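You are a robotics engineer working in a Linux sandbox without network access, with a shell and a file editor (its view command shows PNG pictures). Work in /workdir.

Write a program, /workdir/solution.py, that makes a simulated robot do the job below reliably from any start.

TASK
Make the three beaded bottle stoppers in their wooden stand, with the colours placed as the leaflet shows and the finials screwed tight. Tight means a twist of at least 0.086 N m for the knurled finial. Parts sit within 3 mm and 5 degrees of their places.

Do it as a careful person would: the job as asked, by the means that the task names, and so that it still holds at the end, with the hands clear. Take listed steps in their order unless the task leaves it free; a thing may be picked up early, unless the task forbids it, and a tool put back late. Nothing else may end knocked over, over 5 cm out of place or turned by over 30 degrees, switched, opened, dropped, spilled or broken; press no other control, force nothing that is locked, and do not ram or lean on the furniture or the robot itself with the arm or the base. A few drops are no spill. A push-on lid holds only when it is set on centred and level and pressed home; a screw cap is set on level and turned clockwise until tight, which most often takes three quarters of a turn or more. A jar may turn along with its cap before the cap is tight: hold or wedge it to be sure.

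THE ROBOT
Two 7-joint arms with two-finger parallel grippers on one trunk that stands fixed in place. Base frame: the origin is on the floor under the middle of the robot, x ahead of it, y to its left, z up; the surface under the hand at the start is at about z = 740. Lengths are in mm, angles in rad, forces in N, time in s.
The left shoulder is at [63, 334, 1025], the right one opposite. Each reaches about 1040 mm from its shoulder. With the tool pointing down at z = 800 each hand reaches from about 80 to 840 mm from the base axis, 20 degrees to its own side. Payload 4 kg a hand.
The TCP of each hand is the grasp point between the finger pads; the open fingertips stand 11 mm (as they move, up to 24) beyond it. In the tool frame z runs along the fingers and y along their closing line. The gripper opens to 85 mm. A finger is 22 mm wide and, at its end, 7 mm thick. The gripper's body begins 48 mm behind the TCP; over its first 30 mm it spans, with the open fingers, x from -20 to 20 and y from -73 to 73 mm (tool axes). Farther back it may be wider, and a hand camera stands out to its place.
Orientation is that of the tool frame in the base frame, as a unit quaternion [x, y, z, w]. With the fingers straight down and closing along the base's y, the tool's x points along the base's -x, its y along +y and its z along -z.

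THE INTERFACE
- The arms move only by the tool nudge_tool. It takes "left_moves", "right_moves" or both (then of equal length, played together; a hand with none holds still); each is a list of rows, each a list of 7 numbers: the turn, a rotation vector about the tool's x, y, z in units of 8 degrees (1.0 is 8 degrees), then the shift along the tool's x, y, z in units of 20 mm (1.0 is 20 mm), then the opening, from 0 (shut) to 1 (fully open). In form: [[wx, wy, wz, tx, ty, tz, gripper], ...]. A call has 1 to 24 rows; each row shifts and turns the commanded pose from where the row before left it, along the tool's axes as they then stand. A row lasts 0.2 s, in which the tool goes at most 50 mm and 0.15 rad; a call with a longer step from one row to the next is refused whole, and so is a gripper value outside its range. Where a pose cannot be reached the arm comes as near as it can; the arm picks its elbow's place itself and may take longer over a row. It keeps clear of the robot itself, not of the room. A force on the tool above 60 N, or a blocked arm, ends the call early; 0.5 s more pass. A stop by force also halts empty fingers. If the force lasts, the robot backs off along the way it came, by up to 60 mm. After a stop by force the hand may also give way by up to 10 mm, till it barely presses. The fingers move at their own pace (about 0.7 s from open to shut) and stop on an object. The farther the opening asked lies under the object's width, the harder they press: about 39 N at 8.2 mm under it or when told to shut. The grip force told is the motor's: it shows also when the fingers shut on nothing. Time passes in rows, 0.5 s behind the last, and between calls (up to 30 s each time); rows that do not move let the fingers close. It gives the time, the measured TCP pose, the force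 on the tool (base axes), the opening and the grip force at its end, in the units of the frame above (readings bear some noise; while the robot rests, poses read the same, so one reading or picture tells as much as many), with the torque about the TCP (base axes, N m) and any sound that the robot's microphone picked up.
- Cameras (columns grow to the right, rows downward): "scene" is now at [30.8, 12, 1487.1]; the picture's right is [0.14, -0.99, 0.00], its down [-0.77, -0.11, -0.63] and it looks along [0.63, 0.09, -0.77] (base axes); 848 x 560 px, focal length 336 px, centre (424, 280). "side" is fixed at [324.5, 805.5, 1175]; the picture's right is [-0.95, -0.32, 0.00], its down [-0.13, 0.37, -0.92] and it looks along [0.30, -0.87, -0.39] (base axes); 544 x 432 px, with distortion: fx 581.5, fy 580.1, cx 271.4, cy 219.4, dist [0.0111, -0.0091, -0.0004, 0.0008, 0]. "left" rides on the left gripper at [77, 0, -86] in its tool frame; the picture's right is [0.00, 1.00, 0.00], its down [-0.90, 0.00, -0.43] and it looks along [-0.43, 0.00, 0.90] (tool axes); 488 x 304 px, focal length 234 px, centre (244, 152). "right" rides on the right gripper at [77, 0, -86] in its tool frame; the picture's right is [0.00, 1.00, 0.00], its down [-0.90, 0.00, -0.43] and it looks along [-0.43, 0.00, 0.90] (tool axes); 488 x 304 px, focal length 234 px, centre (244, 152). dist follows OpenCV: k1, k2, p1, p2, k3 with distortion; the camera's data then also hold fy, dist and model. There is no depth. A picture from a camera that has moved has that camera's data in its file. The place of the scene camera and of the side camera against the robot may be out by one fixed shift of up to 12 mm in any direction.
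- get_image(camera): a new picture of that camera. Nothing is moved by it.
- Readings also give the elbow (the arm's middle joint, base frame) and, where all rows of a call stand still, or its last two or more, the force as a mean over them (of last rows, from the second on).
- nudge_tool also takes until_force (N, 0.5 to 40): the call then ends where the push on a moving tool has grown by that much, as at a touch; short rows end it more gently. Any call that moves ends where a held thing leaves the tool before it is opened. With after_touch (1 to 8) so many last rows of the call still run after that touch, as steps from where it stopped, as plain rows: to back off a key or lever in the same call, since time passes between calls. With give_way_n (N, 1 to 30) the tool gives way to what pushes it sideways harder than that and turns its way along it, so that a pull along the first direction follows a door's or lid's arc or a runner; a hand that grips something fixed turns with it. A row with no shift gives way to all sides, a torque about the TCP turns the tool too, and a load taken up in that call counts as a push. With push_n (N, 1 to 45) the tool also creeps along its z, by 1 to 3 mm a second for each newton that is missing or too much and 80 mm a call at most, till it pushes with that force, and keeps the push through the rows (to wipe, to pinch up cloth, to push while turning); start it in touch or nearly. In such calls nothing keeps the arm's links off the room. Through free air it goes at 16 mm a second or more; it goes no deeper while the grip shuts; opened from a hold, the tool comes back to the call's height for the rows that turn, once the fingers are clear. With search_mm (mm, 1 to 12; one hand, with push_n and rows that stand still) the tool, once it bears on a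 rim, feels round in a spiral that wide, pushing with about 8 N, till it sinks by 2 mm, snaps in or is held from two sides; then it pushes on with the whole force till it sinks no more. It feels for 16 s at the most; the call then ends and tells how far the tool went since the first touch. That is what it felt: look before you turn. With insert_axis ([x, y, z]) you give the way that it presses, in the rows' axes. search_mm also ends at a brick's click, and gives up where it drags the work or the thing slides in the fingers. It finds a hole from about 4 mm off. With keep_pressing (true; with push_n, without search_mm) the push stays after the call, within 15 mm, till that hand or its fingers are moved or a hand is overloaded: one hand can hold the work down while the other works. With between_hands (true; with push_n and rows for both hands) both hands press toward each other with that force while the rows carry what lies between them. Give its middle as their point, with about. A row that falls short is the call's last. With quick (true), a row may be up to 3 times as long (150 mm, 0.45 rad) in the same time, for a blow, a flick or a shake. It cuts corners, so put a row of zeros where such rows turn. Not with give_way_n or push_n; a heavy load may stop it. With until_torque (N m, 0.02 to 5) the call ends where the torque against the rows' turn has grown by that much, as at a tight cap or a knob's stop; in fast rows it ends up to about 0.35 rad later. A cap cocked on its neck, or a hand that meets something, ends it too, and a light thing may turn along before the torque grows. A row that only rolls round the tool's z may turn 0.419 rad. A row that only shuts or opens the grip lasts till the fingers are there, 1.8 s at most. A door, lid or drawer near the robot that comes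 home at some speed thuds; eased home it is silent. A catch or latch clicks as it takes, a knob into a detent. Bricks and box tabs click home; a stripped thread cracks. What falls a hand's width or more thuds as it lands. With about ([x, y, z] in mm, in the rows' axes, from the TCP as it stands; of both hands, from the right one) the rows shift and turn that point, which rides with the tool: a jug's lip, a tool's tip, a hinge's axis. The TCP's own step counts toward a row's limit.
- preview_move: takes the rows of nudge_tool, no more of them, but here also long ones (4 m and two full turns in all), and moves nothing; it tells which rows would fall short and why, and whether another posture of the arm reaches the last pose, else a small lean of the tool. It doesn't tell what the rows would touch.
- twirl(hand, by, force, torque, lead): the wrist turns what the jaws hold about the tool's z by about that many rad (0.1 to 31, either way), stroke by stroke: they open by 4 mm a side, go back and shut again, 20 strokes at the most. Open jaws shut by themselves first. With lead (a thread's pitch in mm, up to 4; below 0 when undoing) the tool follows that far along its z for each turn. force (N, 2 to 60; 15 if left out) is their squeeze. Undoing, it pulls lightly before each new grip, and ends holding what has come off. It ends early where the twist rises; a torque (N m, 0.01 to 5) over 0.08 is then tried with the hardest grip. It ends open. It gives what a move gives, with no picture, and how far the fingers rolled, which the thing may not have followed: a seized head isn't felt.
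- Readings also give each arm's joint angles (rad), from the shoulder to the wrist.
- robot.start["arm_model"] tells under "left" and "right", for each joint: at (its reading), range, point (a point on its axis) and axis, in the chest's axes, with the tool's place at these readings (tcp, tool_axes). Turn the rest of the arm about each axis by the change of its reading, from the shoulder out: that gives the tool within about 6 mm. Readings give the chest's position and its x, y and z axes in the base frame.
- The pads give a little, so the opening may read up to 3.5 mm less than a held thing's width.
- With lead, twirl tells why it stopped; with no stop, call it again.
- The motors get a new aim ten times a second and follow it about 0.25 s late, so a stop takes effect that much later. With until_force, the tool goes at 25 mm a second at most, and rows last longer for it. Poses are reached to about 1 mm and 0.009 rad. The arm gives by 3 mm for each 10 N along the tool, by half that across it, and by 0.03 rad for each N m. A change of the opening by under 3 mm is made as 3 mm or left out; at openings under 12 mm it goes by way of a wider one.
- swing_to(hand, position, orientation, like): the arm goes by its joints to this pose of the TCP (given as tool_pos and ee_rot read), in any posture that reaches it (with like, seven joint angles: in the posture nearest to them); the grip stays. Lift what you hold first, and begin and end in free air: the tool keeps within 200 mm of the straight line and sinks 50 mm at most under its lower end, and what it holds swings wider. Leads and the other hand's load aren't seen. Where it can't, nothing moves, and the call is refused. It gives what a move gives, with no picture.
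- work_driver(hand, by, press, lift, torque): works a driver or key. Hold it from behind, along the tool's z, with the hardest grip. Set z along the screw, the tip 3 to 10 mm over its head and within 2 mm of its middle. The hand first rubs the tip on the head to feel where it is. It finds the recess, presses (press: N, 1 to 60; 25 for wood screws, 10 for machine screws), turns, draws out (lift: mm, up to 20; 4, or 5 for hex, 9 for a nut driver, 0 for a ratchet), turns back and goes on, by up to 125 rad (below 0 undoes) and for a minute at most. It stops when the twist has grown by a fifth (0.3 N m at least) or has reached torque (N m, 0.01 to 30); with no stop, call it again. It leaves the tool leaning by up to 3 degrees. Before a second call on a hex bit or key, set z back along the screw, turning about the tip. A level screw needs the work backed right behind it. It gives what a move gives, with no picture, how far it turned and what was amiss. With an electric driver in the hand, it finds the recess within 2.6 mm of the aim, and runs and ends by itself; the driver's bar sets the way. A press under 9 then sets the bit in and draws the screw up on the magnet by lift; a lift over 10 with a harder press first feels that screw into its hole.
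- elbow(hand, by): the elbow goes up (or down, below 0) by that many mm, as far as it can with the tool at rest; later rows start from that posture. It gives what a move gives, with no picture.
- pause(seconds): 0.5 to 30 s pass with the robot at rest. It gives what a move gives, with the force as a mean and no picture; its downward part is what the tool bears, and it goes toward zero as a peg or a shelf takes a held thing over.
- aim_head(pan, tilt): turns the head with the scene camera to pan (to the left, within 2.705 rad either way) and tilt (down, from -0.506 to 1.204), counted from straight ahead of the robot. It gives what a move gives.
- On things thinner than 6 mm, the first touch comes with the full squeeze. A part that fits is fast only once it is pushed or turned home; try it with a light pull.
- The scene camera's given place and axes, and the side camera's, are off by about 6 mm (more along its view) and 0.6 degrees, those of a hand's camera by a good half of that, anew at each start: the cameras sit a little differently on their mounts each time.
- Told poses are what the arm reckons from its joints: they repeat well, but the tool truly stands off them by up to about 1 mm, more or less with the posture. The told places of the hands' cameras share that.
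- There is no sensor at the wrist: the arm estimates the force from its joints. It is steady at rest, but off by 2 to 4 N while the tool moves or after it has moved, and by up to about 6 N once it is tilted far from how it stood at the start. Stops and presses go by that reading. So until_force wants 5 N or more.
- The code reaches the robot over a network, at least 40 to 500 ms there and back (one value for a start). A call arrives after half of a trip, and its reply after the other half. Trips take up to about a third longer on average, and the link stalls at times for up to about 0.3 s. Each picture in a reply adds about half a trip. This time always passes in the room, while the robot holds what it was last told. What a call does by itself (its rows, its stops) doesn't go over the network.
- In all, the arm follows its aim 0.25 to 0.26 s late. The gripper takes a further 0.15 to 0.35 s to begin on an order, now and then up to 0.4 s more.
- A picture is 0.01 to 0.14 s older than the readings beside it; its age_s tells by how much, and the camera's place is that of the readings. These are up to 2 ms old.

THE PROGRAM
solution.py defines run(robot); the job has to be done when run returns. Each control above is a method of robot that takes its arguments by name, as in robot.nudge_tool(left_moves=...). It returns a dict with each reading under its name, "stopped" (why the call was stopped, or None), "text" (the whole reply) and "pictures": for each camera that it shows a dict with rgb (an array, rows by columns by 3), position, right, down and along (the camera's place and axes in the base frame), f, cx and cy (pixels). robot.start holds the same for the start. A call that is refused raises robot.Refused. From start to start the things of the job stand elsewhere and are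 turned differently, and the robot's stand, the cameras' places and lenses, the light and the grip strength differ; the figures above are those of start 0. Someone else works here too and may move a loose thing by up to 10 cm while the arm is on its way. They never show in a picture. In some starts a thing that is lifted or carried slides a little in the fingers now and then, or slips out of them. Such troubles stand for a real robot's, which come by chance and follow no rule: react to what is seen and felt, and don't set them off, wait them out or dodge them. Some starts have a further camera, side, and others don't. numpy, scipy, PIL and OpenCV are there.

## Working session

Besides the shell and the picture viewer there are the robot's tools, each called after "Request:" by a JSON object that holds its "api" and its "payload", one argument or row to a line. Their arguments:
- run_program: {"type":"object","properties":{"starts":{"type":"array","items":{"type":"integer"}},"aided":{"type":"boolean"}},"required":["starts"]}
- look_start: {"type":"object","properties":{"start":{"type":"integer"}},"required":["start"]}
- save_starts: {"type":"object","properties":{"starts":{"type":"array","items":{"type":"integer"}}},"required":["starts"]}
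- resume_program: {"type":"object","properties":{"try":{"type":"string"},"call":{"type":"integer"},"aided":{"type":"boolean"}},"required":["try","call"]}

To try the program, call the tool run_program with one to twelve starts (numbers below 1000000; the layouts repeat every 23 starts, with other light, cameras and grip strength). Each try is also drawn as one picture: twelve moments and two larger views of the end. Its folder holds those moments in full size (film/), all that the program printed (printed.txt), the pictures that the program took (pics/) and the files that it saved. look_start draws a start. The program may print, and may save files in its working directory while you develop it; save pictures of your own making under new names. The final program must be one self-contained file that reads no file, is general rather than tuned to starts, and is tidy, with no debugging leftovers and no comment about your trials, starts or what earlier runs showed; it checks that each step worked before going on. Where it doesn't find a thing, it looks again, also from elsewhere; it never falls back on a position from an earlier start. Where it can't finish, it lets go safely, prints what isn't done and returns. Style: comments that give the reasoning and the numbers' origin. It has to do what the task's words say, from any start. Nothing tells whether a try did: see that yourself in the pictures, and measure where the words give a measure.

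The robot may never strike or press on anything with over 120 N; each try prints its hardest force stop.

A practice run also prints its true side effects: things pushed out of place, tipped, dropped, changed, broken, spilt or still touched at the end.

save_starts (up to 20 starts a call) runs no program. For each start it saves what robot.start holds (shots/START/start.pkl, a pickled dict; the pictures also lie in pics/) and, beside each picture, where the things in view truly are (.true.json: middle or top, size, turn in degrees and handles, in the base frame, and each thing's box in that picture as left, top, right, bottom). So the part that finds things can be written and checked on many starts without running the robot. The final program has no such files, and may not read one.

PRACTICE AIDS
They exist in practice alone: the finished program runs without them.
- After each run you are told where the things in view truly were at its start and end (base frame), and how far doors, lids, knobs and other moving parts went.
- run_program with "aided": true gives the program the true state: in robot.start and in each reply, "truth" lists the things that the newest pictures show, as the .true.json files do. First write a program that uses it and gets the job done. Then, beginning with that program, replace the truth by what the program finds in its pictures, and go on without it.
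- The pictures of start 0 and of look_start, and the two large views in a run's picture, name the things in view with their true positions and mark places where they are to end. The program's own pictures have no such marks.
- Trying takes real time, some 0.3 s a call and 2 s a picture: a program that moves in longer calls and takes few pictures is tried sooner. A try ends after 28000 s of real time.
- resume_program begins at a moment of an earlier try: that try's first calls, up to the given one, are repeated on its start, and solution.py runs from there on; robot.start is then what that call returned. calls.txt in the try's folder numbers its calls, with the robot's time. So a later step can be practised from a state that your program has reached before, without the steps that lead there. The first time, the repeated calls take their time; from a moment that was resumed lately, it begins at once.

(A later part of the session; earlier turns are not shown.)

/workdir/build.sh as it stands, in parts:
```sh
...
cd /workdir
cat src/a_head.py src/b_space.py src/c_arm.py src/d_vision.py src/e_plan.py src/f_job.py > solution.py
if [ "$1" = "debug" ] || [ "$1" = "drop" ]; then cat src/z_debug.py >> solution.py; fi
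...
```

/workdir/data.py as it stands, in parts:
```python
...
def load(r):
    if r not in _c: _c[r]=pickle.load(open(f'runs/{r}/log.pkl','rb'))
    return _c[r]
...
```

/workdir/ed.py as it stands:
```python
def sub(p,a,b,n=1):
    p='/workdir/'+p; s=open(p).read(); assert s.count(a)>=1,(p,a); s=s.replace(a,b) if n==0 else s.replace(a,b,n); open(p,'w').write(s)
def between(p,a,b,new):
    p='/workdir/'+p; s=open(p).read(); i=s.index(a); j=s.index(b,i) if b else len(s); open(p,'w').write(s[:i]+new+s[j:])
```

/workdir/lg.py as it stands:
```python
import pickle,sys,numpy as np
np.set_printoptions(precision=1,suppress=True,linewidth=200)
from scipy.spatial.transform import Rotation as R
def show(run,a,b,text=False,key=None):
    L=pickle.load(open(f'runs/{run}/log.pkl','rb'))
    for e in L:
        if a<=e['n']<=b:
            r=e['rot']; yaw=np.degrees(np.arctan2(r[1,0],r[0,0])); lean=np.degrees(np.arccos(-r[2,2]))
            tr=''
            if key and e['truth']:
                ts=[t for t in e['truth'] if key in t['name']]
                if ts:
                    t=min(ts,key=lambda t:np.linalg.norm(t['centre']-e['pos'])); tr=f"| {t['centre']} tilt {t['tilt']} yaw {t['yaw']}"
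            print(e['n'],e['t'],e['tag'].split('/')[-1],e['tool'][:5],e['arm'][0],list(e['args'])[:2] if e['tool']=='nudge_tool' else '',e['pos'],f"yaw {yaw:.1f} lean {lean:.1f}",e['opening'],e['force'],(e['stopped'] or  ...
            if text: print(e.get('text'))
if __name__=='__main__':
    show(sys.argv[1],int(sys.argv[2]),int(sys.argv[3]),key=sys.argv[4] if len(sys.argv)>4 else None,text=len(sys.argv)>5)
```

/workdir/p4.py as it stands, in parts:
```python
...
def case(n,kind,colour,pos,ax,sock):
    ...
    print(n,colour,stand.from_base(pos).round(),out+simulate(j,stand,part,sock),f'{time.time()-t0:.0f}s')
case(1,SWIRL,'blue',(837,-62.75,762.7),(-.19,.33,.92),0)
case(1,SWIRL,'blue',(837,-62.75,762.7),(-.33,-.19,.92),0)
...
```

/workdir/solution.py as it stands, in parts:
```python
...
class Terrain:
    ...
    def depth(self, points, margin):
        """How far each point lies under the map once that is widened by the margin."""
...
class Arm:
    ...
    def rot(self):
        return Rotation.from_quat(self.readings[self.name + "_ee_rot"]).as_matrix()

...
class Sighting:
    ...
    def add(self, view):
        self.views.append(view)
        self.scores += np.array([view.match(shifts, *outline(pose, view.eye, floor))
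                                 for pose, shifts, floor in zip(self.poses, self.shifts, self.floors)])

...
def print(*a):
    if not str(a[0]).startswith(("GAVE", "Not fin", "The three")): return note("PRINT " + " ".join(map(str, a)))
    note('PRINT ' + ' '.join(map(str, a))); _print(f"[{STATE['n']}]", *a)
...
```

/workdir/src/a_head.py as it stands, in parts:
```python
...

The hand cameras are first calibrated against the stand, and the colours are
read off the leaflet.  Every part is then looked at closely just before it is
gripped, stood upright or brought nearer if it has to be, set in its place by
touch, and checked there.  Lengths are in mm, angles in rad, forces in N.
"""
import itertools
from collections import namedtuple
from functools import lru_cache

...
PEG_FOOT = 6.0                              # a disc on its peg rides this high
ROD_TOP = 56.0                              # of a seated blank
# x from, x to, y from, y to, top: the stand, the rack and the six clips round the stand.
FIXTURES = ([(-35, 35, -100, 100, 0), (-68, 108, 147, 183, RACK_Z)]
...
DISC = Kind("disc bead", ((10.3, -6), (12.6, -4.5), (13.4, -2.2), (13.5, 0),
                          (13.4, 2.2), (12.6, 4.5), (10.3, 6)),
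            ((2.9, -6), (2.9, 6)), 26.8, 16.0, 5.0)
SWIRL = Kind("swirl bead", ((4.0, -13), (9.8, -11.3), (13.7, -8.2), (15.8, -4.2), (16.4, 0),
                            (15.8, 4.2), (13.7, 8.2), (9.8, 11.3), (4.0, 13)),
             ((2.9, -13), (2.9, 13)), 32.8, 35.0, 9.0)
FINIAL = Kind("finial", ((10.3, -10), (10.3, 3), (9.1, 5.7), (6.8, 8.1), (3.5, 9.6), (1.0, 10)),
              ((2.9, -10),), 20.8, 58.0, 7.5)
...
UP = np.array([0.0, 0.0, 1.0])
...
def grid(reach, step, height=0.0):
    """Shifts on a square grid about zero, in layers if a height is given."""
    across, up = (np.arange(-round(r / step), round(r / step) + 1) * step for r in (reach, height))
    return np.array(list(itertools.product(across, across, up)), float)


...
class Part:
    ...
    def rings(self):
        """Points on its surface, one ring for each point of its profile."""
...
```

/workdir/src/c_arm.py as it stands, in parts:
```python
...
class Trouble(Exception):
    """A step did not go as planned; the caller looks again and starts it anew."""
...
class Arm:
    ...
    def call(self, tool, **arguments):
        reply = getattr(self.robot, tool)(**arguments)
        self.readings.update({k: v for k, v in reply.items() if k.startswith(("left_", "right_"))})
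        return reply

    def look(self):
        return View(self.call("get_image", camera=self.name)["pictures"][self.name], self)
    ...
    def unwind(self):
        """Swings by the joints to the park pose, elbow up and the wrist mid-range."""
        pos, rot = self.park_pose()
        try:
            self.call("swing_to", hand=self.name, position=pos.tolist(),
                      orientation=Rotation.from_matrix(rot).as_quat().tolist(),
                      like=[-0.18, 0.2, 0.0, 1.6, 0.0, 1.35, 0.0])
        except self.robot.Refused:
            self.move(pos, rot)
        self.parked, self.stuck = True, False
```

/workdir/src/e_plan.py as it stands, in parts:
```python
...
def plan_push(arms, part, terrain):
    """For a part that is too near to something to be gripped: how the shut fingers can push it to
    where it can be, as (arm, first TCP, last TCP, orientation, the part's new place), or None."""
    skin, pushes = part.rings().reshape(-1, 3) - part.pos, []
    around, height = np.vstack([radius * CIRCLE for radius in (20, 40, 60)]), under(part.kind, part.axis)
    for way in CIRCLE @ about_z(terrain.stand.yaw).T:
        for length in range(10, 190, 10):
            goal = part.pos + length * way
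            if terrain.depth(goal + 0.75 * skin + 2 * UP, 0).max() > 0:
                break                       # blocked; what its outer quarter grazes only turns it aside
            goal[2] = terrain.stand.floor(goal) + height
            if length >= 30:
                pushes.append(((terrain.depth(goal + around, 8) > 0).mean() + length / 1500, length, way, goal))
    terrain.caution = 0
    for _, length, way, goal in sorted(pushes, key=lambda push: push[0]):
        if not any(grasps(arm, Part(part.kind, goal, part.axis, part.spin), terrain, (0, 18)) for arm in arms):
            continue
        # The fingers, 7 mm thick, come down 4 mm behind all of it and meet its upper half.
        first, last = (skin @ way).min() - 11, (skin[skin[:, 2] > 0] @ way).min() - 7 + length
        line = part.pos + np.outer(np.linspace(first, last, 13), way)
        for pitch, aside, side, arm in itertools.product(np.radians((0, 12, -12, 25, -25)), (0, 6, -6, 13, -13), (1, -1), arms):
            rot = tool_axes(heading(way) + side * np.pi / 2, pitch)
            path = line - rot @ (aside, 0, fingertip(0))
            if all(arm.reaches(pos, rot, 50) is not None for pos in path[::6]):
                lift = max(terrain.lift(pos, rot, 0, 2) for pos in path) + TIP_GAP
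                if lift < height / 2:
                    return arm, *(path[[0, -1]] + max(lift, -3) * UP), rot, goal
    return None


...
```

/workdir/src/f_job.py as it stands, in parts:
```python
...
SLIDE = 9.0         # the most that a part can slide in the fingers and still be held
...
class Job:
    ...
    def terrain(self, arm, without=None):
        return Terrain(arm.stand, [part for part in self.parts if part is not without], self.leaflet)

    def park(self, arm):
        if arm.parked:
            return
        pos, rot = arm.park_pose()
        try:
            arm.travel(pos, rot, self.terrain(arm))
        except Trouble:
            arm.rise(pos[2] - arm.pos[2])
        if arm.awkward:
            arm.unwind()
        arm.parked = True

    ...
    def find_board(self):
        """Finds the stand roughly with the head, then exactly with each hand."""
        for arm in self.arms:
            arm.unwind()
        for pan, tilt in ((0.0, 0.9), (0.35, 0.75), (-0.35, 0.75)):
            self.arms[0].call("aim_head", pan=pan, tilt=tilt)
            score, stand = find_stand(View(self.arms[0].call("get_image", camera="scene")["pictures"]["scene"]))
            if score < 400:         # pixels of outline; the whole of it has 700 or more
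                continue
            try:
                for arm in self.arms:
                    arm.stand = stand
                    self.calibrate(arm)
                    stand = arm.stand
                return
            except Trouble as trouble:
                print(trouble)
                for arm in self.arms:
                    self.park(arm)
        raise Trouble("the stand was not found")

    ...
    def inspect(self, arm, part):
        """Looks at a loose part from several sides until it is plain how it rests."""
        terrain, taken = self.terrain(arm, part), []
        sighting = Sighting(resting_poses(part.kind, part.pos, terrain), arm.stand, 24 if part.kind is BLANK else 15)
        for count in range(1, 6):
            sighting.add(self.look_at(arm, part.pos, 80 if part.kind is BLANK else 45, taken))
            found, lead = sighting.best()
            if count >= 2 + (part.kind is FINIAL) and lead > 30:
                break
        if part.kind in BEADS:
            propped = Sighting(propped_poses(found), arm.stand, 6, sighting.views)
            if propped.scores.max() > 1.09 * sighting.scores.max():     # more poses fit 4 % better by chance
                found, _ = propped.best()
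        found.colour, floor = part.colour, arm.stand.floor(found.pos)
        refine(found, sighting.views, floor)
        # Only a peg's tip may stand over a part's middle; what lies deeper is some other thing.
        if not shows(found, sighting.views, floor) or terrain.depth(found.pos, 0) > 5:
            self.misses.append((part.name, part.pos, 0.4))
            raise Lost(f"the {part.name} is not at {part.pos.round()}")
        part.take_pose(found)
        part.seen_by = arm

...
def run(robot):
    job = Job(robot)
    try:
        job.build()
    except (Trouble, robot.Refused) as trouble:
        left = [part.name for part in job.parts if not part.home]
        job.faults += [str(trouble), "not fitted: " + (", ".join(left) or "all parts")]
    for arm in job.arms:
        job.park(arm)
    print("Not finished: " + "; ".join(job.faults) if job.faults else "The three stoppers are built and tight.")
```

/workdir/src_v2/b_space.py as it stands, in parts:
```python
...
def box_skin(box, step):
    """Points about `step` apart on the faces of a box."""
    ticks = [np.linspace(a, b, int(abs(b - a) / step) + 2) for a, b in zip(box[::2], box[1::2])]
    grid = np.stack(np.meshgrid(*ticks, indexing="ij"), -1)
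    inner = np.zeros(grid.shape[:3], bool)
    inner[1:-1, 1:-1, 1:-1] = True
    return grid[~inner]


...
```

```bash
cd /workdir && grep "inspect" runs/021_start1/notes.txt | grep -v like | tail -3 | cut -c1-140; grep "inspect" runs/021_start10/notes.txt | grep -v like | tail -7 | head -3| cut -c1-140; python3 lg.py 021_start10 1123 1128 finial | cut -c1-250; python3 - <<'E'
from ed import *
s=open('p4.py').read(); i=s.index('case(1,SWIRL')
open('p6.py','w').write(s[:i]+'''case(21,DISC,'yellow',(785.2,29.3,752.9),(1,0,0),1)
case(1,FINIAL,'',(834,-101,750),(0,0,1),1)
case(10,FINIAL,'',(836,-147,750.3),(1,0,0),1)
case(10,FINIAL,'',(833,-107,750.3),(1,0.1,0),1)
case(10,FINIAL,'',(834,-7,750),(0,0,1),1)
case(16,FINIAL,'',(784,-7,750),(0,0,1),1)
case(16,FINIAL,'',(784,-7,750.3),(0,1,0),1)
case(16,FINIAL,'',(784,-7,750.3),(1,0,0),1)
''')
E
python3 p6.py; sed -i 's/for length in range(10, 190, 10)/for length in range(10, 330, 10)/' src/e_plan.py; echo; python3 p6.py
```

```text
[738] inspect right steel finial [ 837.3 -101.1  749.8] ax [0. 0. 1.] err [ 3.3 -0.1 -3.2] tilt 19
[784] inspect right steel finial [ 837.1 -101.4  749.8] ax [0. 0. 1.] err [ 3.1 -0.4 -3.2] tilt 19
[830] inspect right steel finial [ 837.3 -101.1  749.8] ax [0. 0. 1.] err [ 3.3 -0.1 -3.2] tilt 19
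[1122] inspect right steel finial [ 835.1 -107.3  750.6] ax [-1.    0.05  0.  ] err [ 2.1 -0.3 -0.4] tilt 88
[1172] inspect right steel finial [ 837.2 -148.6  750.6] ax [-1.   -0.05  0.  ] err [ 1.2 -1.6 -0.4] tilt 90
[1216] inspect right steel finial [ 836.9 -148.1  750.6] ax [-1.   -0.05  0.  ] err [ 0.9 -1.1 -0.4] tilt 90
1123 2162.4 push nudge r [] [824.1 -85.6 806.5] yaw 0.3 lean 24.7 0.0 [-1.0, 0.7, 0.1]  | [833.0, -107.0, 751.0] tilt 88 yaw -82.0
1124 2163.2 push nudge r [] [825.2 -86.1 807.6] yaw 0.2 lean 25.2 0.0 [-1.8, 2.0, -1.1]  | [833.0, -107.0, 751.0] tilt 88 yaw -82.0
1125 2165.9 push nudge r ['until_force'] [825.6 -85.8 776.2] yaw 0.4 lean 25.3 0.0 [1.9, 1.9, -0.6]  | [833.0, -107.0, 751.0] tilt 88 yaw -82.0
1126 2168.5 push nudge r ['until_force'] [ 825.9 -127.   776.1] yaw 0.2 lean 25.2 0.0 [2.5, 0.0, -0.8] stopped in row 10 (right hand): the force on the tool changed by as much as was asked; the commanded pose now lies on the row's line, as far along 
1127 2169.3 push nudge r ['until_force'] [ 826.1 -123.   775.6] yaw 0.2 lean 25.3 0.0 [4.3, -1.2, 0.3]  | [836.0, -147.0, 751.0] tilt 90 yaw -90.0
1128 2170.5 push nudge r [] [ 824.6 -122.3  806. ] yaw 0.3 lean 25.2 0.0 [-1.0, 2.2, -1.9]  | [836.0, -147.0, 751.0] tilt 90 yaw -90.0
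21 yellow [172.  39. -55.]  l26/9x-1>26^0 l-35>55^8 l0^0 1s
1  [171. -41. -58.]  NOPUSH NONE 1s
10  [ 173. -137.  -58.]  push r [   0. -184.] p25 tip 4; r18/9x-5>18^0 r-35x2>55^3 r0^0 1s
10  [170. -97. -58.]  NOPUSH NONE 1s
10  [171.   3. -58.]  NOPUSH NONE 1s
16  [171.   3. -58.]  NOPUSH NONE 2s
16  [171.   3. -58.]  l34/9x-6>34^0 r-35x2>55^3 r0^0 1s
16  [171.   3. -58.]  l34/9x-6>34^0 l-35x2>55^3 l0^0 1s

21 yellow [172.  39. -55.]  l26/9x-1>26^0 l-35>55^8 l0^0 1s
1  [171. -41. -58.]  push r [   0. -324.] p25 tip 2; r18>18^-0 r0^0 1s
10  [ 173. -137.  -58.]  push r [   0. -244.] p25 tip 4; r18>18^0 r-35x2>55^3 r0^0 1s
10  [170. -97. -58.]  push r [   0. -284.] p25 tip 1; r10>10^0 r-35x2>55^3 r0^0 1s
10  [171.   3. -58.]  NOPUSH NONE 2s
16  [171.   3. -58.]  push l [  0. 324.] p25 tip 2; l10>10^-0 l0^0 1s
16  [171.   3. -58.]  l34/9x-6>34^0 r-35x2>55^3 r0^0 1s
16  [171.   3. -58.]  l34/9x-6>34^0 l-35x2>55^3 l0^0 1s
```

```bash
cd /workdir && python3 - <<'E'
from ed import *
between('src/a_head.py','The hand cameras are first','"""\nimport','''The hand cameras are first calibrated against the stand, and the colours are
read off the leaflet.  Every part is then looked at closely just before it is
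gripped; pushed free, stood upright or brought nearer if it has to be; set in its
place by touch; and checked there.  A part that has been moved or has slipped is
searched for anew.  Lengths are in mm, angles in rad, forces in N.
''')
sub('src/a_head.py','from functools import lru_cache','from contextlib import suppress\nfrom functools import lru_cache')
sub('src/c_arm.py','''        reply = getattr(self.robot, tool)(**arguments)
''','''        try:
            reply = getattr(self.robot, tool)(**arguments)
        except self.robot.Refused as refusal:
            raise Trouble(f"{tool} was refused: {refusal}") from refusal
''')
sub('src/c_arm.py','''        except self.robot.Refused:
            self.move''','''        except Trouble:
            self.move''')
sub('src/f_job.py','except (Trouble, robot.Refused) as trouble:','except Trouble as trouble:')
sub('src/f_job.py','''    for arm in job.arms:
        job.park(arm)
''','''    for arm in job.arms:
        with suppress(Trouble):
            job.park(arm)
''')
sub('src/f_job.py','''            if propped.scores.max() > 1.09 * sighting.scores.max():     # more poses fit 4 % better by chance
''','''            # Among ten times as many poses one fits a few percent better by chance.
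            if propped.scores.max() > 1.09 * sighting.scores.max():
''')
sub('src/b_space.py','''    grid = np.stack(np.meshgrid(*ticks, indexing="ij"), -1)
    inner = np.zeros(grid.shape[:3], bool)
    inner[1:-1, 1:-1, 1:-1] = True
    return grid[~inner]''','''    points = np.stack(np.meshgrid(*ticks, indexing="ij"), -1)
    inner = np.zeros(points.shape[:3], bool)
    inner[1:-1, 1:-1, 1:-1] = True
    return points[~inner]''')
sub('src/e_plan.py','''        for length in range(10, 330, 10):
''','''        for length in range(10, 330, 10):   # enough to clear the groove between board and leaflet
''')
sub('src/e_plan.py','''        for pitch, aside, side, arm in itertools.product(np.radians((0, 12, -12, 25, -25)), (0, 6, -6, 13, -13), (1, -1), arms):
''','''        pitches, asides = np.radians((0, 12, -12, 25, -25)), (0, 6, -6, 13, -13)
        for pitch, aside, side, arm in itertools.product(pitches, asides, (1, -1), arms):
''')
E
./build.sh && awk 'length>118{print FILENAME": "FNR": "length": "$0}' solution.py; python3 -m pyflakes solution.py 2>&1 | head; grep -n -i -E "truth|trial|start [0-9]|debug|open\(|run[s]? show" solution.py; python3 - <<'E'
import ast,re
s=open('/workdir/solution.py').read(); t=ast.parse(s)
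names=set()
for n in ast.walk(t):
    if isinstance(n,(ast.FunctionDef,ast.ClassDef)): names.add(n.name)
    if isinstance(n,(ast.Import,ast.ImportFrom)): names|={(a.asname or a.name) for a in n.names}
for n in t.body:
    if isinstance(n,ast.Assign): names|={m.id for x in n.targets for m in ast.walk(x) if isinstance(m,ast.Name)}
print('used once only:',[n for n in names if len(re.findall(r'\b'+n+r'\b',s))<2])
E
```

```text
1427 solution.py
solution.py: 1296: 119:         hover = pos + (max(self.terrain(arm, part).depth(pos + arm.load.rings() @ rot.T, 3).max(), 0) + SLIDE + 3) * UP
python3.13: No module named pyflakes
used once only: ['ROD_TOP']
```

```bash
cd /workdir && python3 - <<'E'
from ed import *
sub('src/a_head.py','ROD_TOP = 56.0                              # of a seated blank\n','')
sub('src/f_job.py','''        hover = pos + (max(self.terrain(arm, part).depth(pos + arm.load.rings() @ rot.T, 3).max(), 0) + SLIDE + 3) * UP
''','''        overlap = self.terrain(arm, part).depth(pos + arm.load.rings() @ rot.T, 3).max()
        hover = pos + (max(overlap, 0) + SLIDE + 3) * UP
''')
E
./build.sh && python3 -c "import solution" && sed -n '/^def plan_staging/,/^def viewpoints/p' solution.py | head -48; sed -n '/    def screw/,$p' solution.py; md5sum solution.py
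```

```text
1427 solution.py
def plan_staging(arms, part, terrain):
    """A move to a free spot that brings the part a step nearer to being fitted, or None.

    The hand can pitch through little more than a right angle over the table, so an
    upside-down finial is first laid on its side.  What cannot be turned where it
    lies is first brought near as it is.
    """
    tries = []                              # (pitches, the jaws' skew, where its axis is to point)
    if part.axis[2] < -0.5:
        tries.append(((-35, 45, -42, 55), 0, "level"))
    elif not part.upright and part.kind is not BLANK:
        tries.append(((-35, 45, -42, -28, 55, 35), 0, "up"))
    # The jaws square a part up from 10 degrees off; only a swirl bead is round enough for more.
    skews = {BLANK: (0,), SWIRL: (0, 90, *range(-75, 76, 15))}.get(part.kind, (0, 90, 10, -10))
    tries += [((0, 10, 18, 26, 34, -10, -18), skew, "as it is") for skew in skews[:1 if part.upright else None]]
    spots = free_spots(arms, terrain)[:6]
    for pitches, skew, aim in tries:
        options = [(g[0] + 0.5 * pitches.index(round(np.degrees(np.arcsin(g[2][2, 0])))), arm, g)
                   for arm in arms for g in grasps(arm, part, terrain, pitches, skew)]
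        for _, arm, grasp in sorted(options, key=lambda o: o[0])[:12]:
            change = np.eye(3)
            if aim == "up":
                change = righting(part, grasp[2], UP)
            elif aim == "level":
                change = righting(part, grasp[2], -unit(grasp[2][:, 2] * (1, 1, 0)))
            axis = change @ part.axis
            if (change @ grasp[2])[2, 2] > -0.4:
                continue
            for spot in spots:
                point = spot + under(part.kind, axis) * UP
                for _, pos, rot in placings(arm, grasp, change @ grasp[2], point, YAWS, terrain, 9, 50):
                    # What stays on its side must lie so that it can be stood up from there.
                    after = rot @ grasp[2].T @ part.axis
                    if abs(after[2]) > 0.5 or any(
                            abs(wrap(heading(after) - heading(point - a.shoulder))) < 1.9 for a in arms):
                        return Move(arm, *grasp[1:], pos, rot, False)
    return None


def plan_push(arms, part, terrain):
    """For a part that is too near to something to be gripped: how the shut fingers can push it to
    where it can be, as (arm, first TCP, last TCP, orientation, the part's new place), or None."""
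    skin, pushes = part.rings().reshape(-1, 3) - part.pos, []
    around, height = np.vstack([radius * CIRCLE for radius in (20, 40, 60)]), under(part.kind, part.axis)
    for way in CIRCLE @ about_z(terrain.stand.yaw).T:
        for length in range(10, 330, 10):   # enough to clear the groove between board and leaflet
            goal = part.pos + length * way
            if terrain.depth(goal + 0.75 * skin + 2 * UP, 0).max() > 0:
    def screw(self, arm, socket):
        """Turns a finial that stands on its rod until it is tight; tells whether it came so."""
        over_rod = arm.stand.socket(socket, FINIAL.seat + THREAD + fingertip(FINIAL.width) - FINIAL.depth)
        for last_try in (False, True):
            arm.grip(FINIAL.width + 12)     # whatever the grip was, the wrist must turn about the rod
            arm.settle(over_rod, arm.rot)
            arm.grip(0.0)
            if abs(arm.opening - FINIAL.width) > 2.5:
                raise Lost("the finial is not on its rod")
            turns, tight = arm.twirl(9, TIGHT)
            if tight and turns > 5:
                # The blank has turned along by half its socket's play; that is taken back.
                arm.grip(0.0)
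                arm.play([(np.radians((0, 0, -2.3)), np.zeros(3))])
                return True
            if not last_try:                # it has started crooked or not at all: off and on again
                arm.twirl(-turns - 0.25, 2 * TIGHT)
        return False

    def seated(self, arm, part):
        """Whether the part shows at the height of its seat, from two sides or more."""
        views, taken, floor = [], [], arm.stand.pos[2]
        for count in range(1, 5):
            views.append(self.look_at(arm, part.pos, 80 if part.kind is BLANK else 50, taken))
            if count > 1:
                found = Part(part.kind, part.pos, spin=part.spin, colour=part.colour)
                refine(found, views, floor, 9.0)
                if abs(found.pos[2] - part.pos[2]) < 3 and shows(found, views, floor):
                    return True
        return False

    def advance(self, part, socket):
        """Makes one move with a part: to its seat, or to where the next move can get it there."""
        move = self.prepare(part, socket)
        if not move or part.snags > 1:
            part.snags = 0
            self.push(part)
            return
        arm = move.arm
        self.pick(part, move)
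        try:
            self.carry(part, move)
            if move.fits and part.kind is FINIAL and not self.screw(arm, socket):
                self.faults.append(f"finial {socket + 1} from the left does not come tight")
        finally:
            if arm.asked == 0:
                arm.let_go()
        if move.fits:
            part.take_pose(Part(part.kind, arm.stand.socket(socket, part.kind.seat), spin=arm.stand.yaw))
            part.home = part.kind is FINIAL or self.seated(arm, part)
            if not part.home:
                raise Trouble(f"the {part.name} does not show in its seat")

    def fit(self, part, socket):
        lost, searches = False, 0
        for _ in range(ATTEMPTS):
            try:
                if lost:
                    searches += 1
                    self.survey([part], wide=searches > 1)
                    self.misses.append((part.name, part.pos, 0.1))      # counts if it has to be sought again
                    lost = False
                self.advance(part, socket)
            except Trouble as trouble:
                print(trouble)
                lost = lost or isinstance(trouble, Lost)
            if part.home:
                return
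        raise Trouble(f"the {part.name} could not be fitted")

    def build(self):
        self.find_board()
        orders = self.read_colours()
        self.survey([Part(kind, np.zeros(3), colour=colour)
                     for kind in (DISC, SWIRL, FINIAL) for colour in orders[kind]])
        for kind in (BLANK, DISC, SWIRL, FINIAL):       # the leaflet's steps, in their order
            for socket, colour in enumerate(orders[kind]):
                spare = [part for part in self.parts if (part.kind, part.colour, part.home) == (kind, colour, False)]
                self.fit(max(spare, key=lambda part: part.pos[1] + 0.1 * part.pos[0]), socket)


def run(robot):
    job = Job(robot)
    try:
        job.build()
    except Trouble as trouble:
        left = [part.name for part in job.parts if not part.home]
        job.faults += [str(trouble), "not fitted: " + (", ".join(left) or "all parts")]
    for arm in job.arms:
        with suppress(Trouble):
            job.park(arm)
    print("Not finished: " + "; ".join(job.faults) if job.faults else "The three stoppers are built and tight.")
516975e4b8ff346d3b8111c9621d7f78  solution.py
```

Request:
{"api": "run_program", "payload": {
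  "starts": [115,139,163,187,211,235,259,283,307,331,355,379]
}}

```text
start 115: the program ran to its end; ended at 1739 s after 593 calls; force stops 0; side effects: none; picture: runs/022_start115/film.png
truly, at the start (base frame, mm): stopper blank middle [703.0, 255.0, 810.0], turned -90.0 degrees; white disc bead middle [563.0, 330.0, 766.0], turned -90.0 degrees; blue swirl bead middle [706.0, 194.0, 767.0], turned -49.0 degrees; stopper blank middle [633.0, 255.0, 810.0], turned -90.0 degrees; yellow disc bead middle [703.0, 330.0, 766.0], turned -90.0 degrees; green swirl bead middle [481.0, 28.0, 767.0], turned -125.0 degrees; stopper blank middle [563.0, 255.0, 810.0], turned -90.0 degrees; purple disc bead middle [633.0, 330.0, 766.0], turned -90.0 degrees; orange swirl bead middle [737.0, 116.0, 767.0], turned -24.0 degrees; knurled finial middle [669.0, -232.0, 750.0], turned 9.0 degrees; knurled finial middle [758.0, -196.0, 764.0], turned 0.0 degrees; knurled finial middle [499.0, 108.0, 764.0], turned -170.0 degrees; stopper stand middle [613.0, 90.0, 781.0], turned -90.0 degrees; stopper board middle [613.0, 90.0, 769.0], turned -90.0 degrees
truly, at the end (base frame, mm): stopper blank middle [613.0, 158.0, 812.0], turned -90.0 degrees; white disc bead middle [614.0, 157.0, 824.0], turned -106.0 degrees; blue swirl bead middle [614.0, 157.0, 843.0], turned -50.0 degrees; stopper blank middle [613.0, 90.0, 812.0], turned -89.0 degrees; yellow disc bead middle [614.0, 89.0, 824.0], turned -102.0 degrees; green swirl bead middle [613.0, 89.0, 843.0], turned -124.0 degrees; stopper blank middle [613.0, 22.0, 812.0], turned -89.0 degrees; purple disc bead middle [613.0, 22.0, 824.0], turned -119.0 degrees; orange swirl bead middle [613.0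, 21.0, 843.0], turned -38.0 degrees; knurled finial middle [613.0, 22.0, 866.0], turned 171.0 degrees; knurled finial middle [613.0, 90.0, 866.0], turned 39.0 degrees; knurled finial middle [613.0, 157.0, 866.0], turned -149.0 degrees
the blue swirl bead is not at [704. 189. 767.]
the finial is not on its rod
the steel finial can neither be gripped nor pushed
The three stoppers are built and tight.

start 139: the program ran to its end; ended at 1405 s after 503 calls; force stops 0; side effects: none; picture: runs/022_start139/film.png
truly, at the start (base frame, mm): stopper blank middle [753.0, 105.0, 810.0], turned -90.0 degrees; white disc bead middle [613.0, 180.0, 766.0], turned -90.0 degrees; blue swirl bead middle [753.0, -127.0, 767.0], turned 82.0 degrees; stopper blank middle [683.0, 105.0, 810.0], turned -90.0 degrees; yellow disc bead middle [753.0, 180.0, 766.0], turned -90.0 degrees; green swirl bead middle [572.0, -49.0, 767.0], turned 127.0 degrees; stopper blank middle [613.0, 105.0, 810.0], turned -90.0 degrees; purple disc bead middle [683.0, 180.0, 766.0], turned -90.0 degrees; orange swirl bead middle [777.0, -13.0, 767.0], turned -154.0 degrees; knurled finial middle [649.0, -422.0, 751.0], turned 9.0 degrees; knurled finial middle [740.0, -345.0, 764.0], turned 172.0 degrees; knurled finial middle [546.0, -154.0, 764.0], turned -121.0 degrees; stopper stand middle [663.0, -60.0, 781.0], turned -90.0 degrees; stopper board middle [663.0, -60.0, 769.0], turned -90.0 degrees
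truly, at the end (base frame, mm): stopper blank middle [664.0, 8.0, 812.0], turned -89.0 degrees; white disc bead middle [664.0, 8.0, 824.0], turned -104.0 degrees; blue swirl bead middle [664.0, 8.0, 843.0], turned 84.0 degrees; stopper blank middle [663.0, -60.0, 812.0], turned -89.0 degrees; yellow disc bead middle [664.0, -59.0, 824.0], turned -106.0 degrees; green swirl bead middle [663.0, -59.0, 843.0], turned 173.0 degrees; stopper blank middle [663.0, -128.0, 812.0], turned -88.0 degrees; purple disc bead middle [663.0, -127.0, 824.0], turned -106.0 degrees; orange swirl bead middle [663.0, -127.0, 843.0], turned -167.0 degrees; knurled finial middle [663.0, -128.0, 866.0], turned 11.0 degrees; knurled finial middle [663.0, -60.0, 866.0], turned 171.0 degrees; knurled finial middle [664.0, 8.0, 866.0], turned -157.0 degrees
the steel finial has slipped
the steel finial has slipped
The three stoppers are built and tight.

start 163: the program ran to its end; ended at 1371 s after 449 calls; force stops 0; side effects: none; picture: runs/022_start163/film.png
truly, at the start (base frame, mm): stopper blank middle [753.0, 105.0, 810.0], turned -90.0 degrees; white disc bead middle [613.0, 180.0, 766.0], turned -90.0 degrees; blue swirl bead middle [793.0, -62.0, 767.0], turned -49.0 degrees; stopper blank middle [683.0, 105.0, 810.0], turned -90.0 degrees; yellow disc bead middle [753.0, 180.0, 766.0], turned -90.0 degrees; green swirl bead middle [612.0, -419.0, 753.0], turned 156.0 degrees; stopper blank middle [613.0, 105.0, 810.0], turned -90.0 degrees; purple disc bead middle [683.0, 180.0, 766.0], turned -90.0 degrees; orange swirl bead middle [742.0, -151.0, 767.0], turned -131.0 degrees; knurled finial middle [635.0, -259.0, 764.0], turned -86.0 degrees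; knurled finial middle [760.0, -423.0, 750.0], turned 0.0 degrees; knurled finial middle [548.0, -85.0, 764.0], turned 66.0 degrees; stopper stand middle [663.0, -60.0, 781.0], turned -90.0 degrees; stopper board middle [663.0, -60.0, 769.0], turned -90.0 degrees
truly, at the end (base frame, mm): stopper blank middle [664.0, 8.0, 812.0], turned -89.0 degrees; white disc bead middle [664.0, 8.0, 824.0], turned -103.0 degrees; blue swirl bead middle [664.0, 7.0, 843.0], turned -47.0 degrees; stopper blank middle [663.0, -60.0, 812.0], turned -90.0 degrees; yellow disc bead middle [663.0, -60.0, 824.0], turned -106.0 degrees; green swirl bead middle [663.0, -60.0, 843.0], turned 171.0 degrees; stopper blank middle [663.0, -128.0, 812.0], turned -89.0 degrees; purple disc bead middle [663.0, -128.0, 824.0], turned -104.0 degrees; orange swirl bead middle [663.0, -128.0, 843.0], turned -129.0 degrees; knurled finial middle [663.0, -60.0, 866.0], turned -65.0 degrees; knurled finial middle [663.0, -128.0, 866.0], turned 66.0 degrees; knurled finial middle [664.0, 8.0, 866.0], turned 63.0 degrees
the steel finial is not at [548. -84. 763.]
The three stoppers are built and tight.

start 187: the program ran to its end; ended at 1722 s after 623 calls; force stops 0; side effects: none; picture: runs/022_start187/film.png
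truly, at the start (base frame, mm): stopper blank middle [703.0, 255.0, 810.0], turned -90.0 degrees; white disc bead middle [563.0, 330.0, 766.0], turned -90.0 degrees; blue swirl bead middle [743.0, 192.0, 767.0], turned 81.0 degrees; stopper blank middle [633.0, 255.0, 810.0], turned -90.0 degrees; yellow disc bead middle [703.0, 330.0, 766.0], turned -90.0 degrees; green swirl bead middle [519.0, -161.0, 767.0], turned 98.0 degrees; stopper blank middle [563.0, 255.0, 810.0], turned -90.0 degrees; purple disc bead middle [633.0, 330.0, 766.0], turned -90.0 degrees; orange swirl bead middle [751.0, -96.0, 767.0], turned 18.0 degrees; knurled finial middle [824.0, -185.0, 750.0], turned -90.0 degrees; knurled finial middle [723.0, -152.0, 764.0], turned 93.0 degrees; knurled finial middle [492.0, -61.0, 764.0], turned -79.0 degrees; stopper stand middle [613.0, 90.0, 781.0], turned -90.0 degrees; stopper board middle [613.0, 90.0, 769.0], turned -90.0 degrees
truly, at the end (base frame, mm): stopper blank middle [613.0, 158.0, 812.0], turned -89.0 degrees; white disc bead middle [613.0, 158.0, 824.0], turned -102.0 degrees; blue swirl bead middle [614.0, 158.0, 843.0], turned 84.0 degrees; stopper blank middle [613.0, 90.0, 812.0], turned -88.0 degrees; yellow disc bead middle [613.0, 90.0, 824.0], turned -103.0 degrees; green swirl bead middle [613.0, 90.0, 843.0], turned 118.0 degrees; stopper blank middle [612.0, 22.0, 812.0], turned -90.0 degrees; purple disc bead middle [612.0, 22.0, 824.0], turned -120.0 degrees; orange swirl bead middle [612.0, 22.0, 843.0], turned 33.0 degrees; knurled finial middle [612.0, 22.0, 866.0], turned 112.0 degrees; knurled finial middle [613.0, 90.0, 866.0], turned 126.0 degrees; knurled finial middle [613.0, 158.0, 866.0], turned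 -55.0 degrees
the green swirl bead has been moved
the steel finial has slipped
the steel finial is not at [501. -33. 764.]
The three stoppers are built and tight.

start 211: the program ran to its end; ended at 1417 s after 468 calls; force stops 0; side effects: none; picture: runs/022_start211/film.png
truly, at the start (base frame, mm): stopper blank middle [753.0, 205.0, 810.0], turned -90.0 degrees; white disc bead middle [613.0, 280.0, 766.0], turned -90.0 degrees; blue swirl bead middle [738.0, 142.0, 767.0], turned 69.0 degrees; stopper blank middle [683.0, 205.0, 810.0], turned -90.0 degrees; yellow disc bead middle [753.0, 280.0, 766.0], turned -90.0 degrees; green swirl bead middle [540.0, -130.0, 767.0], turned 81.0 degrees; stopper blank middle [613.0, 205.0, 810.0], turned -90.0 degrees; purple disc bead middle [683.0, 280.0, 766.0], turned -90.0 degrees; orange swirl bead middle [658.0, -157.0, 767.0], turned 101.0 degrees; knurled finial middle [867.0, -241.0, 751.0], turned -74.0 degrees; knurled finial middle [655.0, -207.0, 764.0], turned 29.0 degrees; knurled finial middle [547.0, -233.0, 764.0], turned 138.0 degrees; stopper stand middle [663.0, 40.0, 781.0], turned -90.0 degrees; stopper board middle [663.0, 40.0, 769.0], turned -90.0 degrees
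truly, at the end (base frame, mm): stopper blank middle [663.0, 108.0, 812.0], turned -88.0 degrees; white disc bead middle [663.0, 108.0, 824.0], turned -89.0 degrees; blue swirl bead middle [663.0, 108.0, 843.0], turned 12.0 degrees; stopper blank middle [663.0, 40.0, 812.0], turned -92.0 degrees; yellow disc bead middle [663.0, 40.0, 824.0], turned -107.0 degrees; green swirl bead middle [662.0, 40.0, 843.0], turned 93.0 degrees; stopper blank middle [663.0, -28.0, 812.0], turned -89.0 degrees; purple disc bead middle [663.0, -28.0, 824.0], turned -117.0 degrees; orange swirl bead middle [663.0, -29.0, 843.0], turned 87.0 degrees; knurled finial middle [663.0, 40.0, 866.0], turned -69.0 degrees; knurled finial middle [663.0, 108.0, 866.0], turned 64.0 degrees; knurled finial middle [663.0, -28.0, 866.0], turned 143.0 degrees
the steel finial stays 11 mm over its place
The three stoppers are built and tight.

start 235: the program ran to its end; ended at 1309 s after 442 calls; force stops 0; side effects: none; picture: runs/022_start235/film.png
truly, at the start (base frame, mm): stopper blank middle [703.0, 205.0, 810.0], turned -90.0 degrees; white disc bead middle [563.0, 280.0, 766.0], turned -90.0 degrees; blue swirl bead middle [688.0, 146.0, 767.0], turned -161.0 degrees; stopper blank middle [633.0, 205.0, 810.0], turned -90.0 degrees; yellow disc bead middle [703.0, 280.0, 766.0], turned -90.0 degrees; green swirl bead middle [488.0, -244.0, 767.0], turned -90.0 degrees; stopper blank middle [563.0, 205.0, 810.0], turned -90.0 degrees; purple disc bead middle [633.0, 280.0, 766.0], turned -90.0 degrees; orange swirl bead middle [741.0, 117.0, 767.0], turned -97.0 degrees; knurled finial middle [680.0, -189.0, 764.0], turned 16.0 degrees; knurled finial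 middle [753.0, -218.0, 764.0], turned -121.0 degrees; knurled finial middle [540.0, 31.0, 764.0], turned 71.0 degrees; stopper stand middle [613.0, 40.0, 781.0], turned -90.0 degrees; stopper board middle [613.0, 40.0, 769.0], turned -90.0 degrees
truly, at the end (base frame, mm): stopper blank middle [613.0, 109.0, 812.0], turned -88.0 degrees; white disc bead middle [614.0, 108.0, 824.0], turned -89.0 degrees; blue swirl bead middle [614.0, 109.0, 843.0], turned 125.0 degrees; stopper blank middle [613.0, 41.0, 812.0], turned -89.0 degrees; yellow disc bead middle [613.0, 42.0, 824.0], turned -104.0 degrees; green swirl bead middle [613.0, 41.0, 843.0], turned -74.0 degrees; stopper blank middle [612.0, -27.0, 812.0], turned -90.0 degrees; purple disc bead middle [612.0, -28.0, 824.0], turned -107.0 degrees; orange swirl bead middle [613.0, -27.0, 843.0], turned -112.0 degrees; knurled finial middle [613.0, 41.0, 866.0], turned 22.0 degrees; knurled finial middle [612.0, -27.0, 866.0], turned -117.0 degrees; knurled finial middle [613.0, 109.0, 866.0], turned -3.0 degrees
the steel finial is not at [540.  32. 764.]
The three stoppers are built and tight.

start 259: the program ran to its end; ended at 1230 s after 381 calls; force stops 0; side effects: none; picture: runs/022_start259/film.png
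truly, at the start (base frame, mm): stopper blank middle [703.0, 305.0, 810.0], turned -90.0 degrees; white disc bead middle [563.0, 380.0, 766.0], turned -90.0 degrees; blue swirl bead middle [742.0, -80.0, 767.0], turned 162.0 degrees; stopper blank middle [633.0, 305.0, 810.0], turned -90.0 degrees; yellow disc bead middle [703.0, 380.0, 766.0], turned -90.0 degrees; green swirl bead middle [544.0, -132.0, 767.0], turned -136.0 degrees; stopper blank middle [563.0, 305.0, 810.0], turned -90.0 degrees; purple disc bead middle [633.0, 380.0, 766.0], turned -90.0 degrees; orange swirl bead middle [646.0, -2.0, 767.0], turned 10.0 degrees; knurled finial middle [641.0, -102.0, 764.0], turned -164.0 degrees; knurled finial middle [612.0, -151.0, 764.0], turned 103.0 degrees; knurled finial middle [504.0, 126.0, 764.0], turned -123.0 degrees; stopper stand middle [613.0, 140.0, 781.0], turned -90.0 degrees; stopper board middle [613.0, 140.0, 769.0], turned -90.0 degrees
truly, at the end (base frame, mm): stopper blank middle [614.0, 209.0, 812.0], turned -89.0 degrees; white disc bead middle [614.0, 208.0, 824.0], turned -101.0 degrees; blue swirl bead middle [614.0, 208.0, 843.0], turned 177.0 degrees; stopper blank middle [614.0, 141.0, 812.0], turned -88.0 degrees; yellow disc bead middle [613.0, 140.0, 824.0], turned -104.0 degrees; green swirl bead middle [613.0, 140.0, 843.0], turned -106.0 degrees; stopper blank middle [613.0, 72.0, 812.0], turned -91.0 degrees; purple disc bead middle [613.0, 73.0, 824.0], turned -106.0 degrees; orange swirl bead middle [614.0, 72.0, 843.0], turned -22.0 degrees; knurled finial middle [614.0, 141.0, 866.0], turned -155.0 degrees; knurled finial middle [613.0, 72.0, 866.0], turned 109.0 degrees; knurled finial middle [614.0, 209.0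, 866.0], turned -85.0 degrees; stopper stand middle [613.0, 141.0, 781.0], turned -90.0 degrees; stopper board middle [613.0, 140.0, 769.0], turned -90.0 degrees
The three stoppers are built and tight.

start 283: the program ran to its end; ended at 1620 s after 487 calls; force stops 0; side effects: none; picture: runs/022_start283/film.png
truly, at the start (base frame, mm): stopper blank middle [703.0, 255.0, 810.0], turned -90.0 degrees; white disc bead middle [563.0, 330.0, 766.0], turned -90.0 degrees; blue swirl bead middle [752.0, -18.0, 767.0], turned -18.0 degrees; stopper blank middle [633.0, 255.0, 810.0], turned -90.0 degrees; yellow disc bead middle [703.0, 330.0, 766.0], turned -90.0 degrees; green swirl bead middle [529.0, -189.0, 767.0], turned -85.0 degrees; stopper blank middle [563.0, 255.0, 810.0], turned -90.0 degrees; purple disc bead middle [633.0, 330.0, 766.0], turned -90.0 degrees; orange swirl bead middle [688.0, 98.0, 767.0], turned 71.0 degrees; knurled finial middle [822.0, -217.0, 750.0], turned -91.0 degrees; knurled finial middle [591.0, -194.0, 764.0], turned 159.0 degrees; knurled finial middle [543.0, 163.0, 764.0], turned -162.0 degrees; stopper stand middle [613.0, 90.0, 781.0], turned -90.0 degrees; stopper board middle [613.0, 90.0, 769.0], turned -90.0 degrees
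truly, at the end (base frame, mm): stopper blank middle [613.0, 158.0, 812.0], turned -89.0 degrees; white disc bead middle [614.0, 158.0, 824.0], turned -104.0 degrees; blue swirl bead middle [614.0, 158.0, 843.0], turned 4.0 degrees; stopper blank middle [613.0, 91.0, 812.0], turned -90.0 degrees; yellow disc bead middle [612.0, 91.0, 824.0], turned -104.0 degrees; green swirl bead middle [612.0, 90.0, 843.0], turned -68.0 degrees; stopper blank middle [613.0, 23.0, 812.0], turned -89.0 degrees; purple disc bead middle [613.0, 23.0, 824.0], turned -119.0 degrees; orange swirl bead middle [613.0, 23.0, 843.0], turned 28.0 degrees; knurled finial middle [613.0, 91.0, 866.0], turned 76.0 degrees; knurled finial middle [613.0, 23.0, 866.0], turned 165.0 degrees; knurled finial middle [613.0, 158.0, 866.0], turned 145.0 degrees
the blue swirl bead is not at [752. -14. 767.]
The three stoppers are built and tight.

start 307: the program ran to its end; ended at 1685 s after 532 calls; force stops 0; side effects: none; picture: runs/022_start307/film.png
truly, at the start (base frame, mm): stopper blank middle [753.0, 255.0, 810.0], turned -90.0 degrees; white disc bead middle [613.0, 330.0, 766.0], turned -90.0 degrees; blue swirl bead middle [703.0, -55.0, 767.0], turned 77.0 degrees; stopper blank middle [683.0, 255.0, 810.0], turned -90.0 degrees; yellow disc bead middle [753.0, 330.0, 766.0], turned -90.0 degrees; green swirl bead middle [567.0, -236.0, 753.0], turned 169.0 degrees; stopper blank middle [613.0, 255.0, 810.0], turned -90.0 degrees; purple disc bead middle [683.0, 330.0, 766.0], turned -90.0 degrees; orange swirl bead middle [744.0, -113.0, 767.0], turned -23.0 degrees; knurled finial middle [656.0, -266.0, 750.0], turned 0.0 degrees; knurled finial middle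 [772.0, -232.0, 750.0], turned 43.0 degrees; knurled finial middle [519.0, -19.0, 764.0], turned -178.0 degrees; stopper stand middle [663.0, 90.0, 781.0], turned -90.0 degrees; stopper board middle [663.0, 90.0, 769.0], turned -90.0 degrees
truly, at the end (base frame, mm): stopper blank middle [664.0, 159.0, 812.0], turned -89.0 degrees; white disc bead middle [663.0, 159.0, 824.0], turned -105.0 degrees; blue swirl bead middle [663.0, 159.0, 843.0], turned 61.0 degrees; stopper blank middle [664.0, 91.0, 812.0], turned -89.0 degrees; yellow disc bead middle [664.0, 91.0, 824.0], turned -114.0 degrees; green swirl bead middle [664.0, 91.0, 843.0], turned -70.0 degrees; stopper blank middle [664.0, 23.0, 812.0], turned -90.0 degrees; purple disc bead middle [663.0, 23.0, 824.0], turned -119.0 degrees; orange swirl bead middle [664.0, 22.0, 843.0], turned -5.0 degrees; knurled finial middle [664.0, 23.0, 866.0], turned 107.0 degrees; knurled finial middle [664.0, 159.0, 866.0], turned 21.0 degrees; knurled finial middle [664.0, 91.0, 866.0], turned 172.0 degrees
the orange swirl bead has been moved
the steel finial has slipped
the steel finial is not at [ 403. -285.  750.]
The three stoppers are built and tight.

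start 331: the program ran to its end; ended at 1362 s after 385 calls; force stops 0; side effects: none; picture: runs/022_start331/film.png
truly, at the start (base frame, mm): stopper blank middle [703.0, 105.0, 810.0], turned -90.0 degrees; white disc bead middle [563.0, 180.0, 766.0], turned -90.0 degrees; blue swirl bead middle [747.0, -33.0, 767.0], turned 150.0 degrees; stopper blank middle [633.0, 105.0, 810.0], turned -90.0 degrees; yellow disc bead middle [703.0, 180.0, 766.0], turned -90.0 degrees; green swirl bead middle [515.0, -218.0, 767.0], turned -172.0 degrees; stopper blank middle [563.0, 105.0, 810.0], turned -90.0 degrees; purple disc bead middle [633.0, 180.0, 766.0], turned -90.0 degrees; orange swirl bead middle [746.0, -187.0, 767.0], turned -91.0 degrees; knurled finial middle [649.0, -338.0, 764.0], turned 42.0 degrees; knurled finial middle [747.0, -330.0, 764.0], turned 23.0 degrees; knurled finial middle [495.0, -118.0, 764.0], turned -106.0 degrees; stopper stand middle [613.0, -60.0, 781.0], turned -90.0 degrees; stopper board middle [613.0, -60.0, 769.0], turned -90.0 degrees
truly, at the end (base frame, mm): stopper blank middle [614.0, 9.0, 812.0], turned -89.0 degrees; white disc bead middle [613.0, 9.0, 824.0], turned -105.0 degrees; blue swirl bead middle [613.0, 9.0, 843.0], turned 154.0 degrees; stopper blank middle [613.0, -60.0, 812.0], turned -88.0 degrees; yellow disc bead middle [613.0, -59.0, 824.0], turned -105.0 degrees; green swirl bead middle [613.0, -59.0, 843.0], turned -160.0 degrees; stopper blank middle [613.0, -127.0, 812.0], turned -89.0 degrees; purple disc bead middle [613.0, -128.0, 824.0], turned -119.0 degrees; orange swirl bead middle [613.0, -128.0, 843.0], turned -87.0 degrees; knurled finial middle [613.0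, -127.0, 866.0], turned 50.0 degrees; knurled finial middle [613.0, -60.0, 866.0], turned 46.0 degrees; knurled finial middle [614.0, 9.0, 866.0], turned -111.0 degrees
The three stoppers are built and tight.

start 355: the program ran to its end; ended at 1510 s after 486 calls; force stops 0; side effects: none; picture: runs/022_start355/film.png
truly, at the start (base frame, mm): stopper blank middle [753.0, 155.0, 810.0], turned -90.0 degrees; white disc bead middle [613.0, 230.0, 766.0], turned -90.0 degrees; blue swirl bead middle [738.0, -109.0, 767.0], turned -13.0 degrees; stopper blank middle [683.0, 155.0, 810.0], turned -90.0 degrees; yellow disc bead middle [753.0, 230.0, 766.0], turned -90.0 degrees; green swirl bead middle [567.0, -17.0, 767.0], turned -86.0 degrees; stopper blank middle [613.0, 155.0, 810.0], turned -90.0 degrees; purple disc bead middle [683.0, 230.0, 766.0], turned -90.0 degrees; orange swirl bead middle [775.0, 105.0, 767.0], turned 84.0 degrees; knurled finial middle [783.0, -240.0, 764.0], turned -37.0 degrees; knurled finial middle [756.0, -358.0, 750.0], turned -145.0 degrees; knurled finial middle [561.0, -206.0, 764.0], turned 112.0 degrees; stopper stand middle [663.0, -10.0, 781.0], turned -90.0 degrees; stopper board middle [663.0, -10.0, 769.0], turned -90.0 degrees
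truly, at the end (base frame, mm): stopper blank middle [663.0, 58.0, 812.0], turned -91.0 degrees; white disc bead middle [663.0, 57.0, 824.0], turned -93.0 degrees; blue swirl bead middle [663.0, 58.0, 843.0], turned 1.0 degrees; stopper blank middle [662.0, -10.0, 812.0], turned -89.0 degrees; yellow disc bead middle [662.0, -10.0, 824.0], turned -105.0 degrees; green swirl bead middle [662.0, -10.0, 843.0], turned -86.0 degrees; stopper blank middle [663.0, -78.0, 812.0], turned -88.0 degrees; purple disc bead middle [663.0, -78.0, 824.0], turned -96.0 degrees; orange swirl bead middle [663.0, -78.0, 843.0], turned 116.0 degrees; knurled finial middle [662.0, -10.0, 866.0], turned -32.0 degrees; knurled finial middle [663.0, -78.0, 866.0], turned 176.0 degrees; knurled finial middle [663.0, 58.0, 866.0], turned 149.0 degrees
The three stoppers are built and tight.

start 379: the program ran to its end; ended at 1437 s after 410 calls; force stops 0; side effects: none; picture: runs/022_start379/film.png
truly, at the start (base frame, mm): stopper blank middle [703.0, 255.0, 810.0], turned -90.0 degrees; white disc bead middle [563.0, 330.0, 766.0], turned -90.0 degrees; blue swirl bead middle [740.0, -23.0, 767.0], turned -24.0 degrees; stopper blank middle [633.0, 255.0, 810.0], turned -90.0 degrees; yellow disc bead middle [703.0, 330.0, 766.0], turned -90.0 degrees; green swirl bead middle [525.0, 141.0, 767.0], turned 127.0 degrees; stopper blank middle [563.0, 255.0, 810.0], turned -90.0 degrees; purple disc bead middle [633.0, 330.0, 766.0], turned -90.0 degrees; orange swirl bead middle [703.0, 158.0, 767.0], turned -20.0 degrees; knurled finial middle [732.0, -134.0, 764.0], turned -108.0 degrees; knurled finial middle [628.0, -211.0, 764.0], turned 28.0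 degrees; knurled finial middle [482.0, -201.0, 764.0], turned -82.0 degrees; stopper stand middle [613.0, 90.0, 781.0], turned -90.0 degrees; stopper board middle [613.0, 90.0, 769.0], turned -90.0 degrees
truly, at the end (base frame, mm): stopper blank middle [613.0, 158.0, 812.0], turned -88.0 degrees; white disc bead middle [612.0, 158.0, 824.0], turned -101.0 degrees; blue swirl bead middle [613.0, 158.0, 843.0], turned -1.0 degrees; stopper blank middle [613.0, 90.0, 812.0], turned -89.0 degrees; yellow disc bead middle [612.0, 89.0, 824.0], turned -104.0 degrees; green swirl bead middle [613.0, 89.0, 843.0], turned 129.0 degrees; stopper blank middle [612.0, 22.0, 812.0], turned -89.0 degrees; purple disc bead middle [613.0, 22.0, 824.0], turned -120.0 degrees; orange swirl bead middle [612.0, 22.0, 843.0], turned -36.0 degrees; knurled finial middle [613.0, 158.0, 866.0], turned -57.0 degrees; knurled finial middle [613.0, 90.0, 866.0], turned 30.0 degrees; knurled finial middle [612.0, 22.0, 866.0], turned -84.0 degrees
The three stoppers are built and tight.
```

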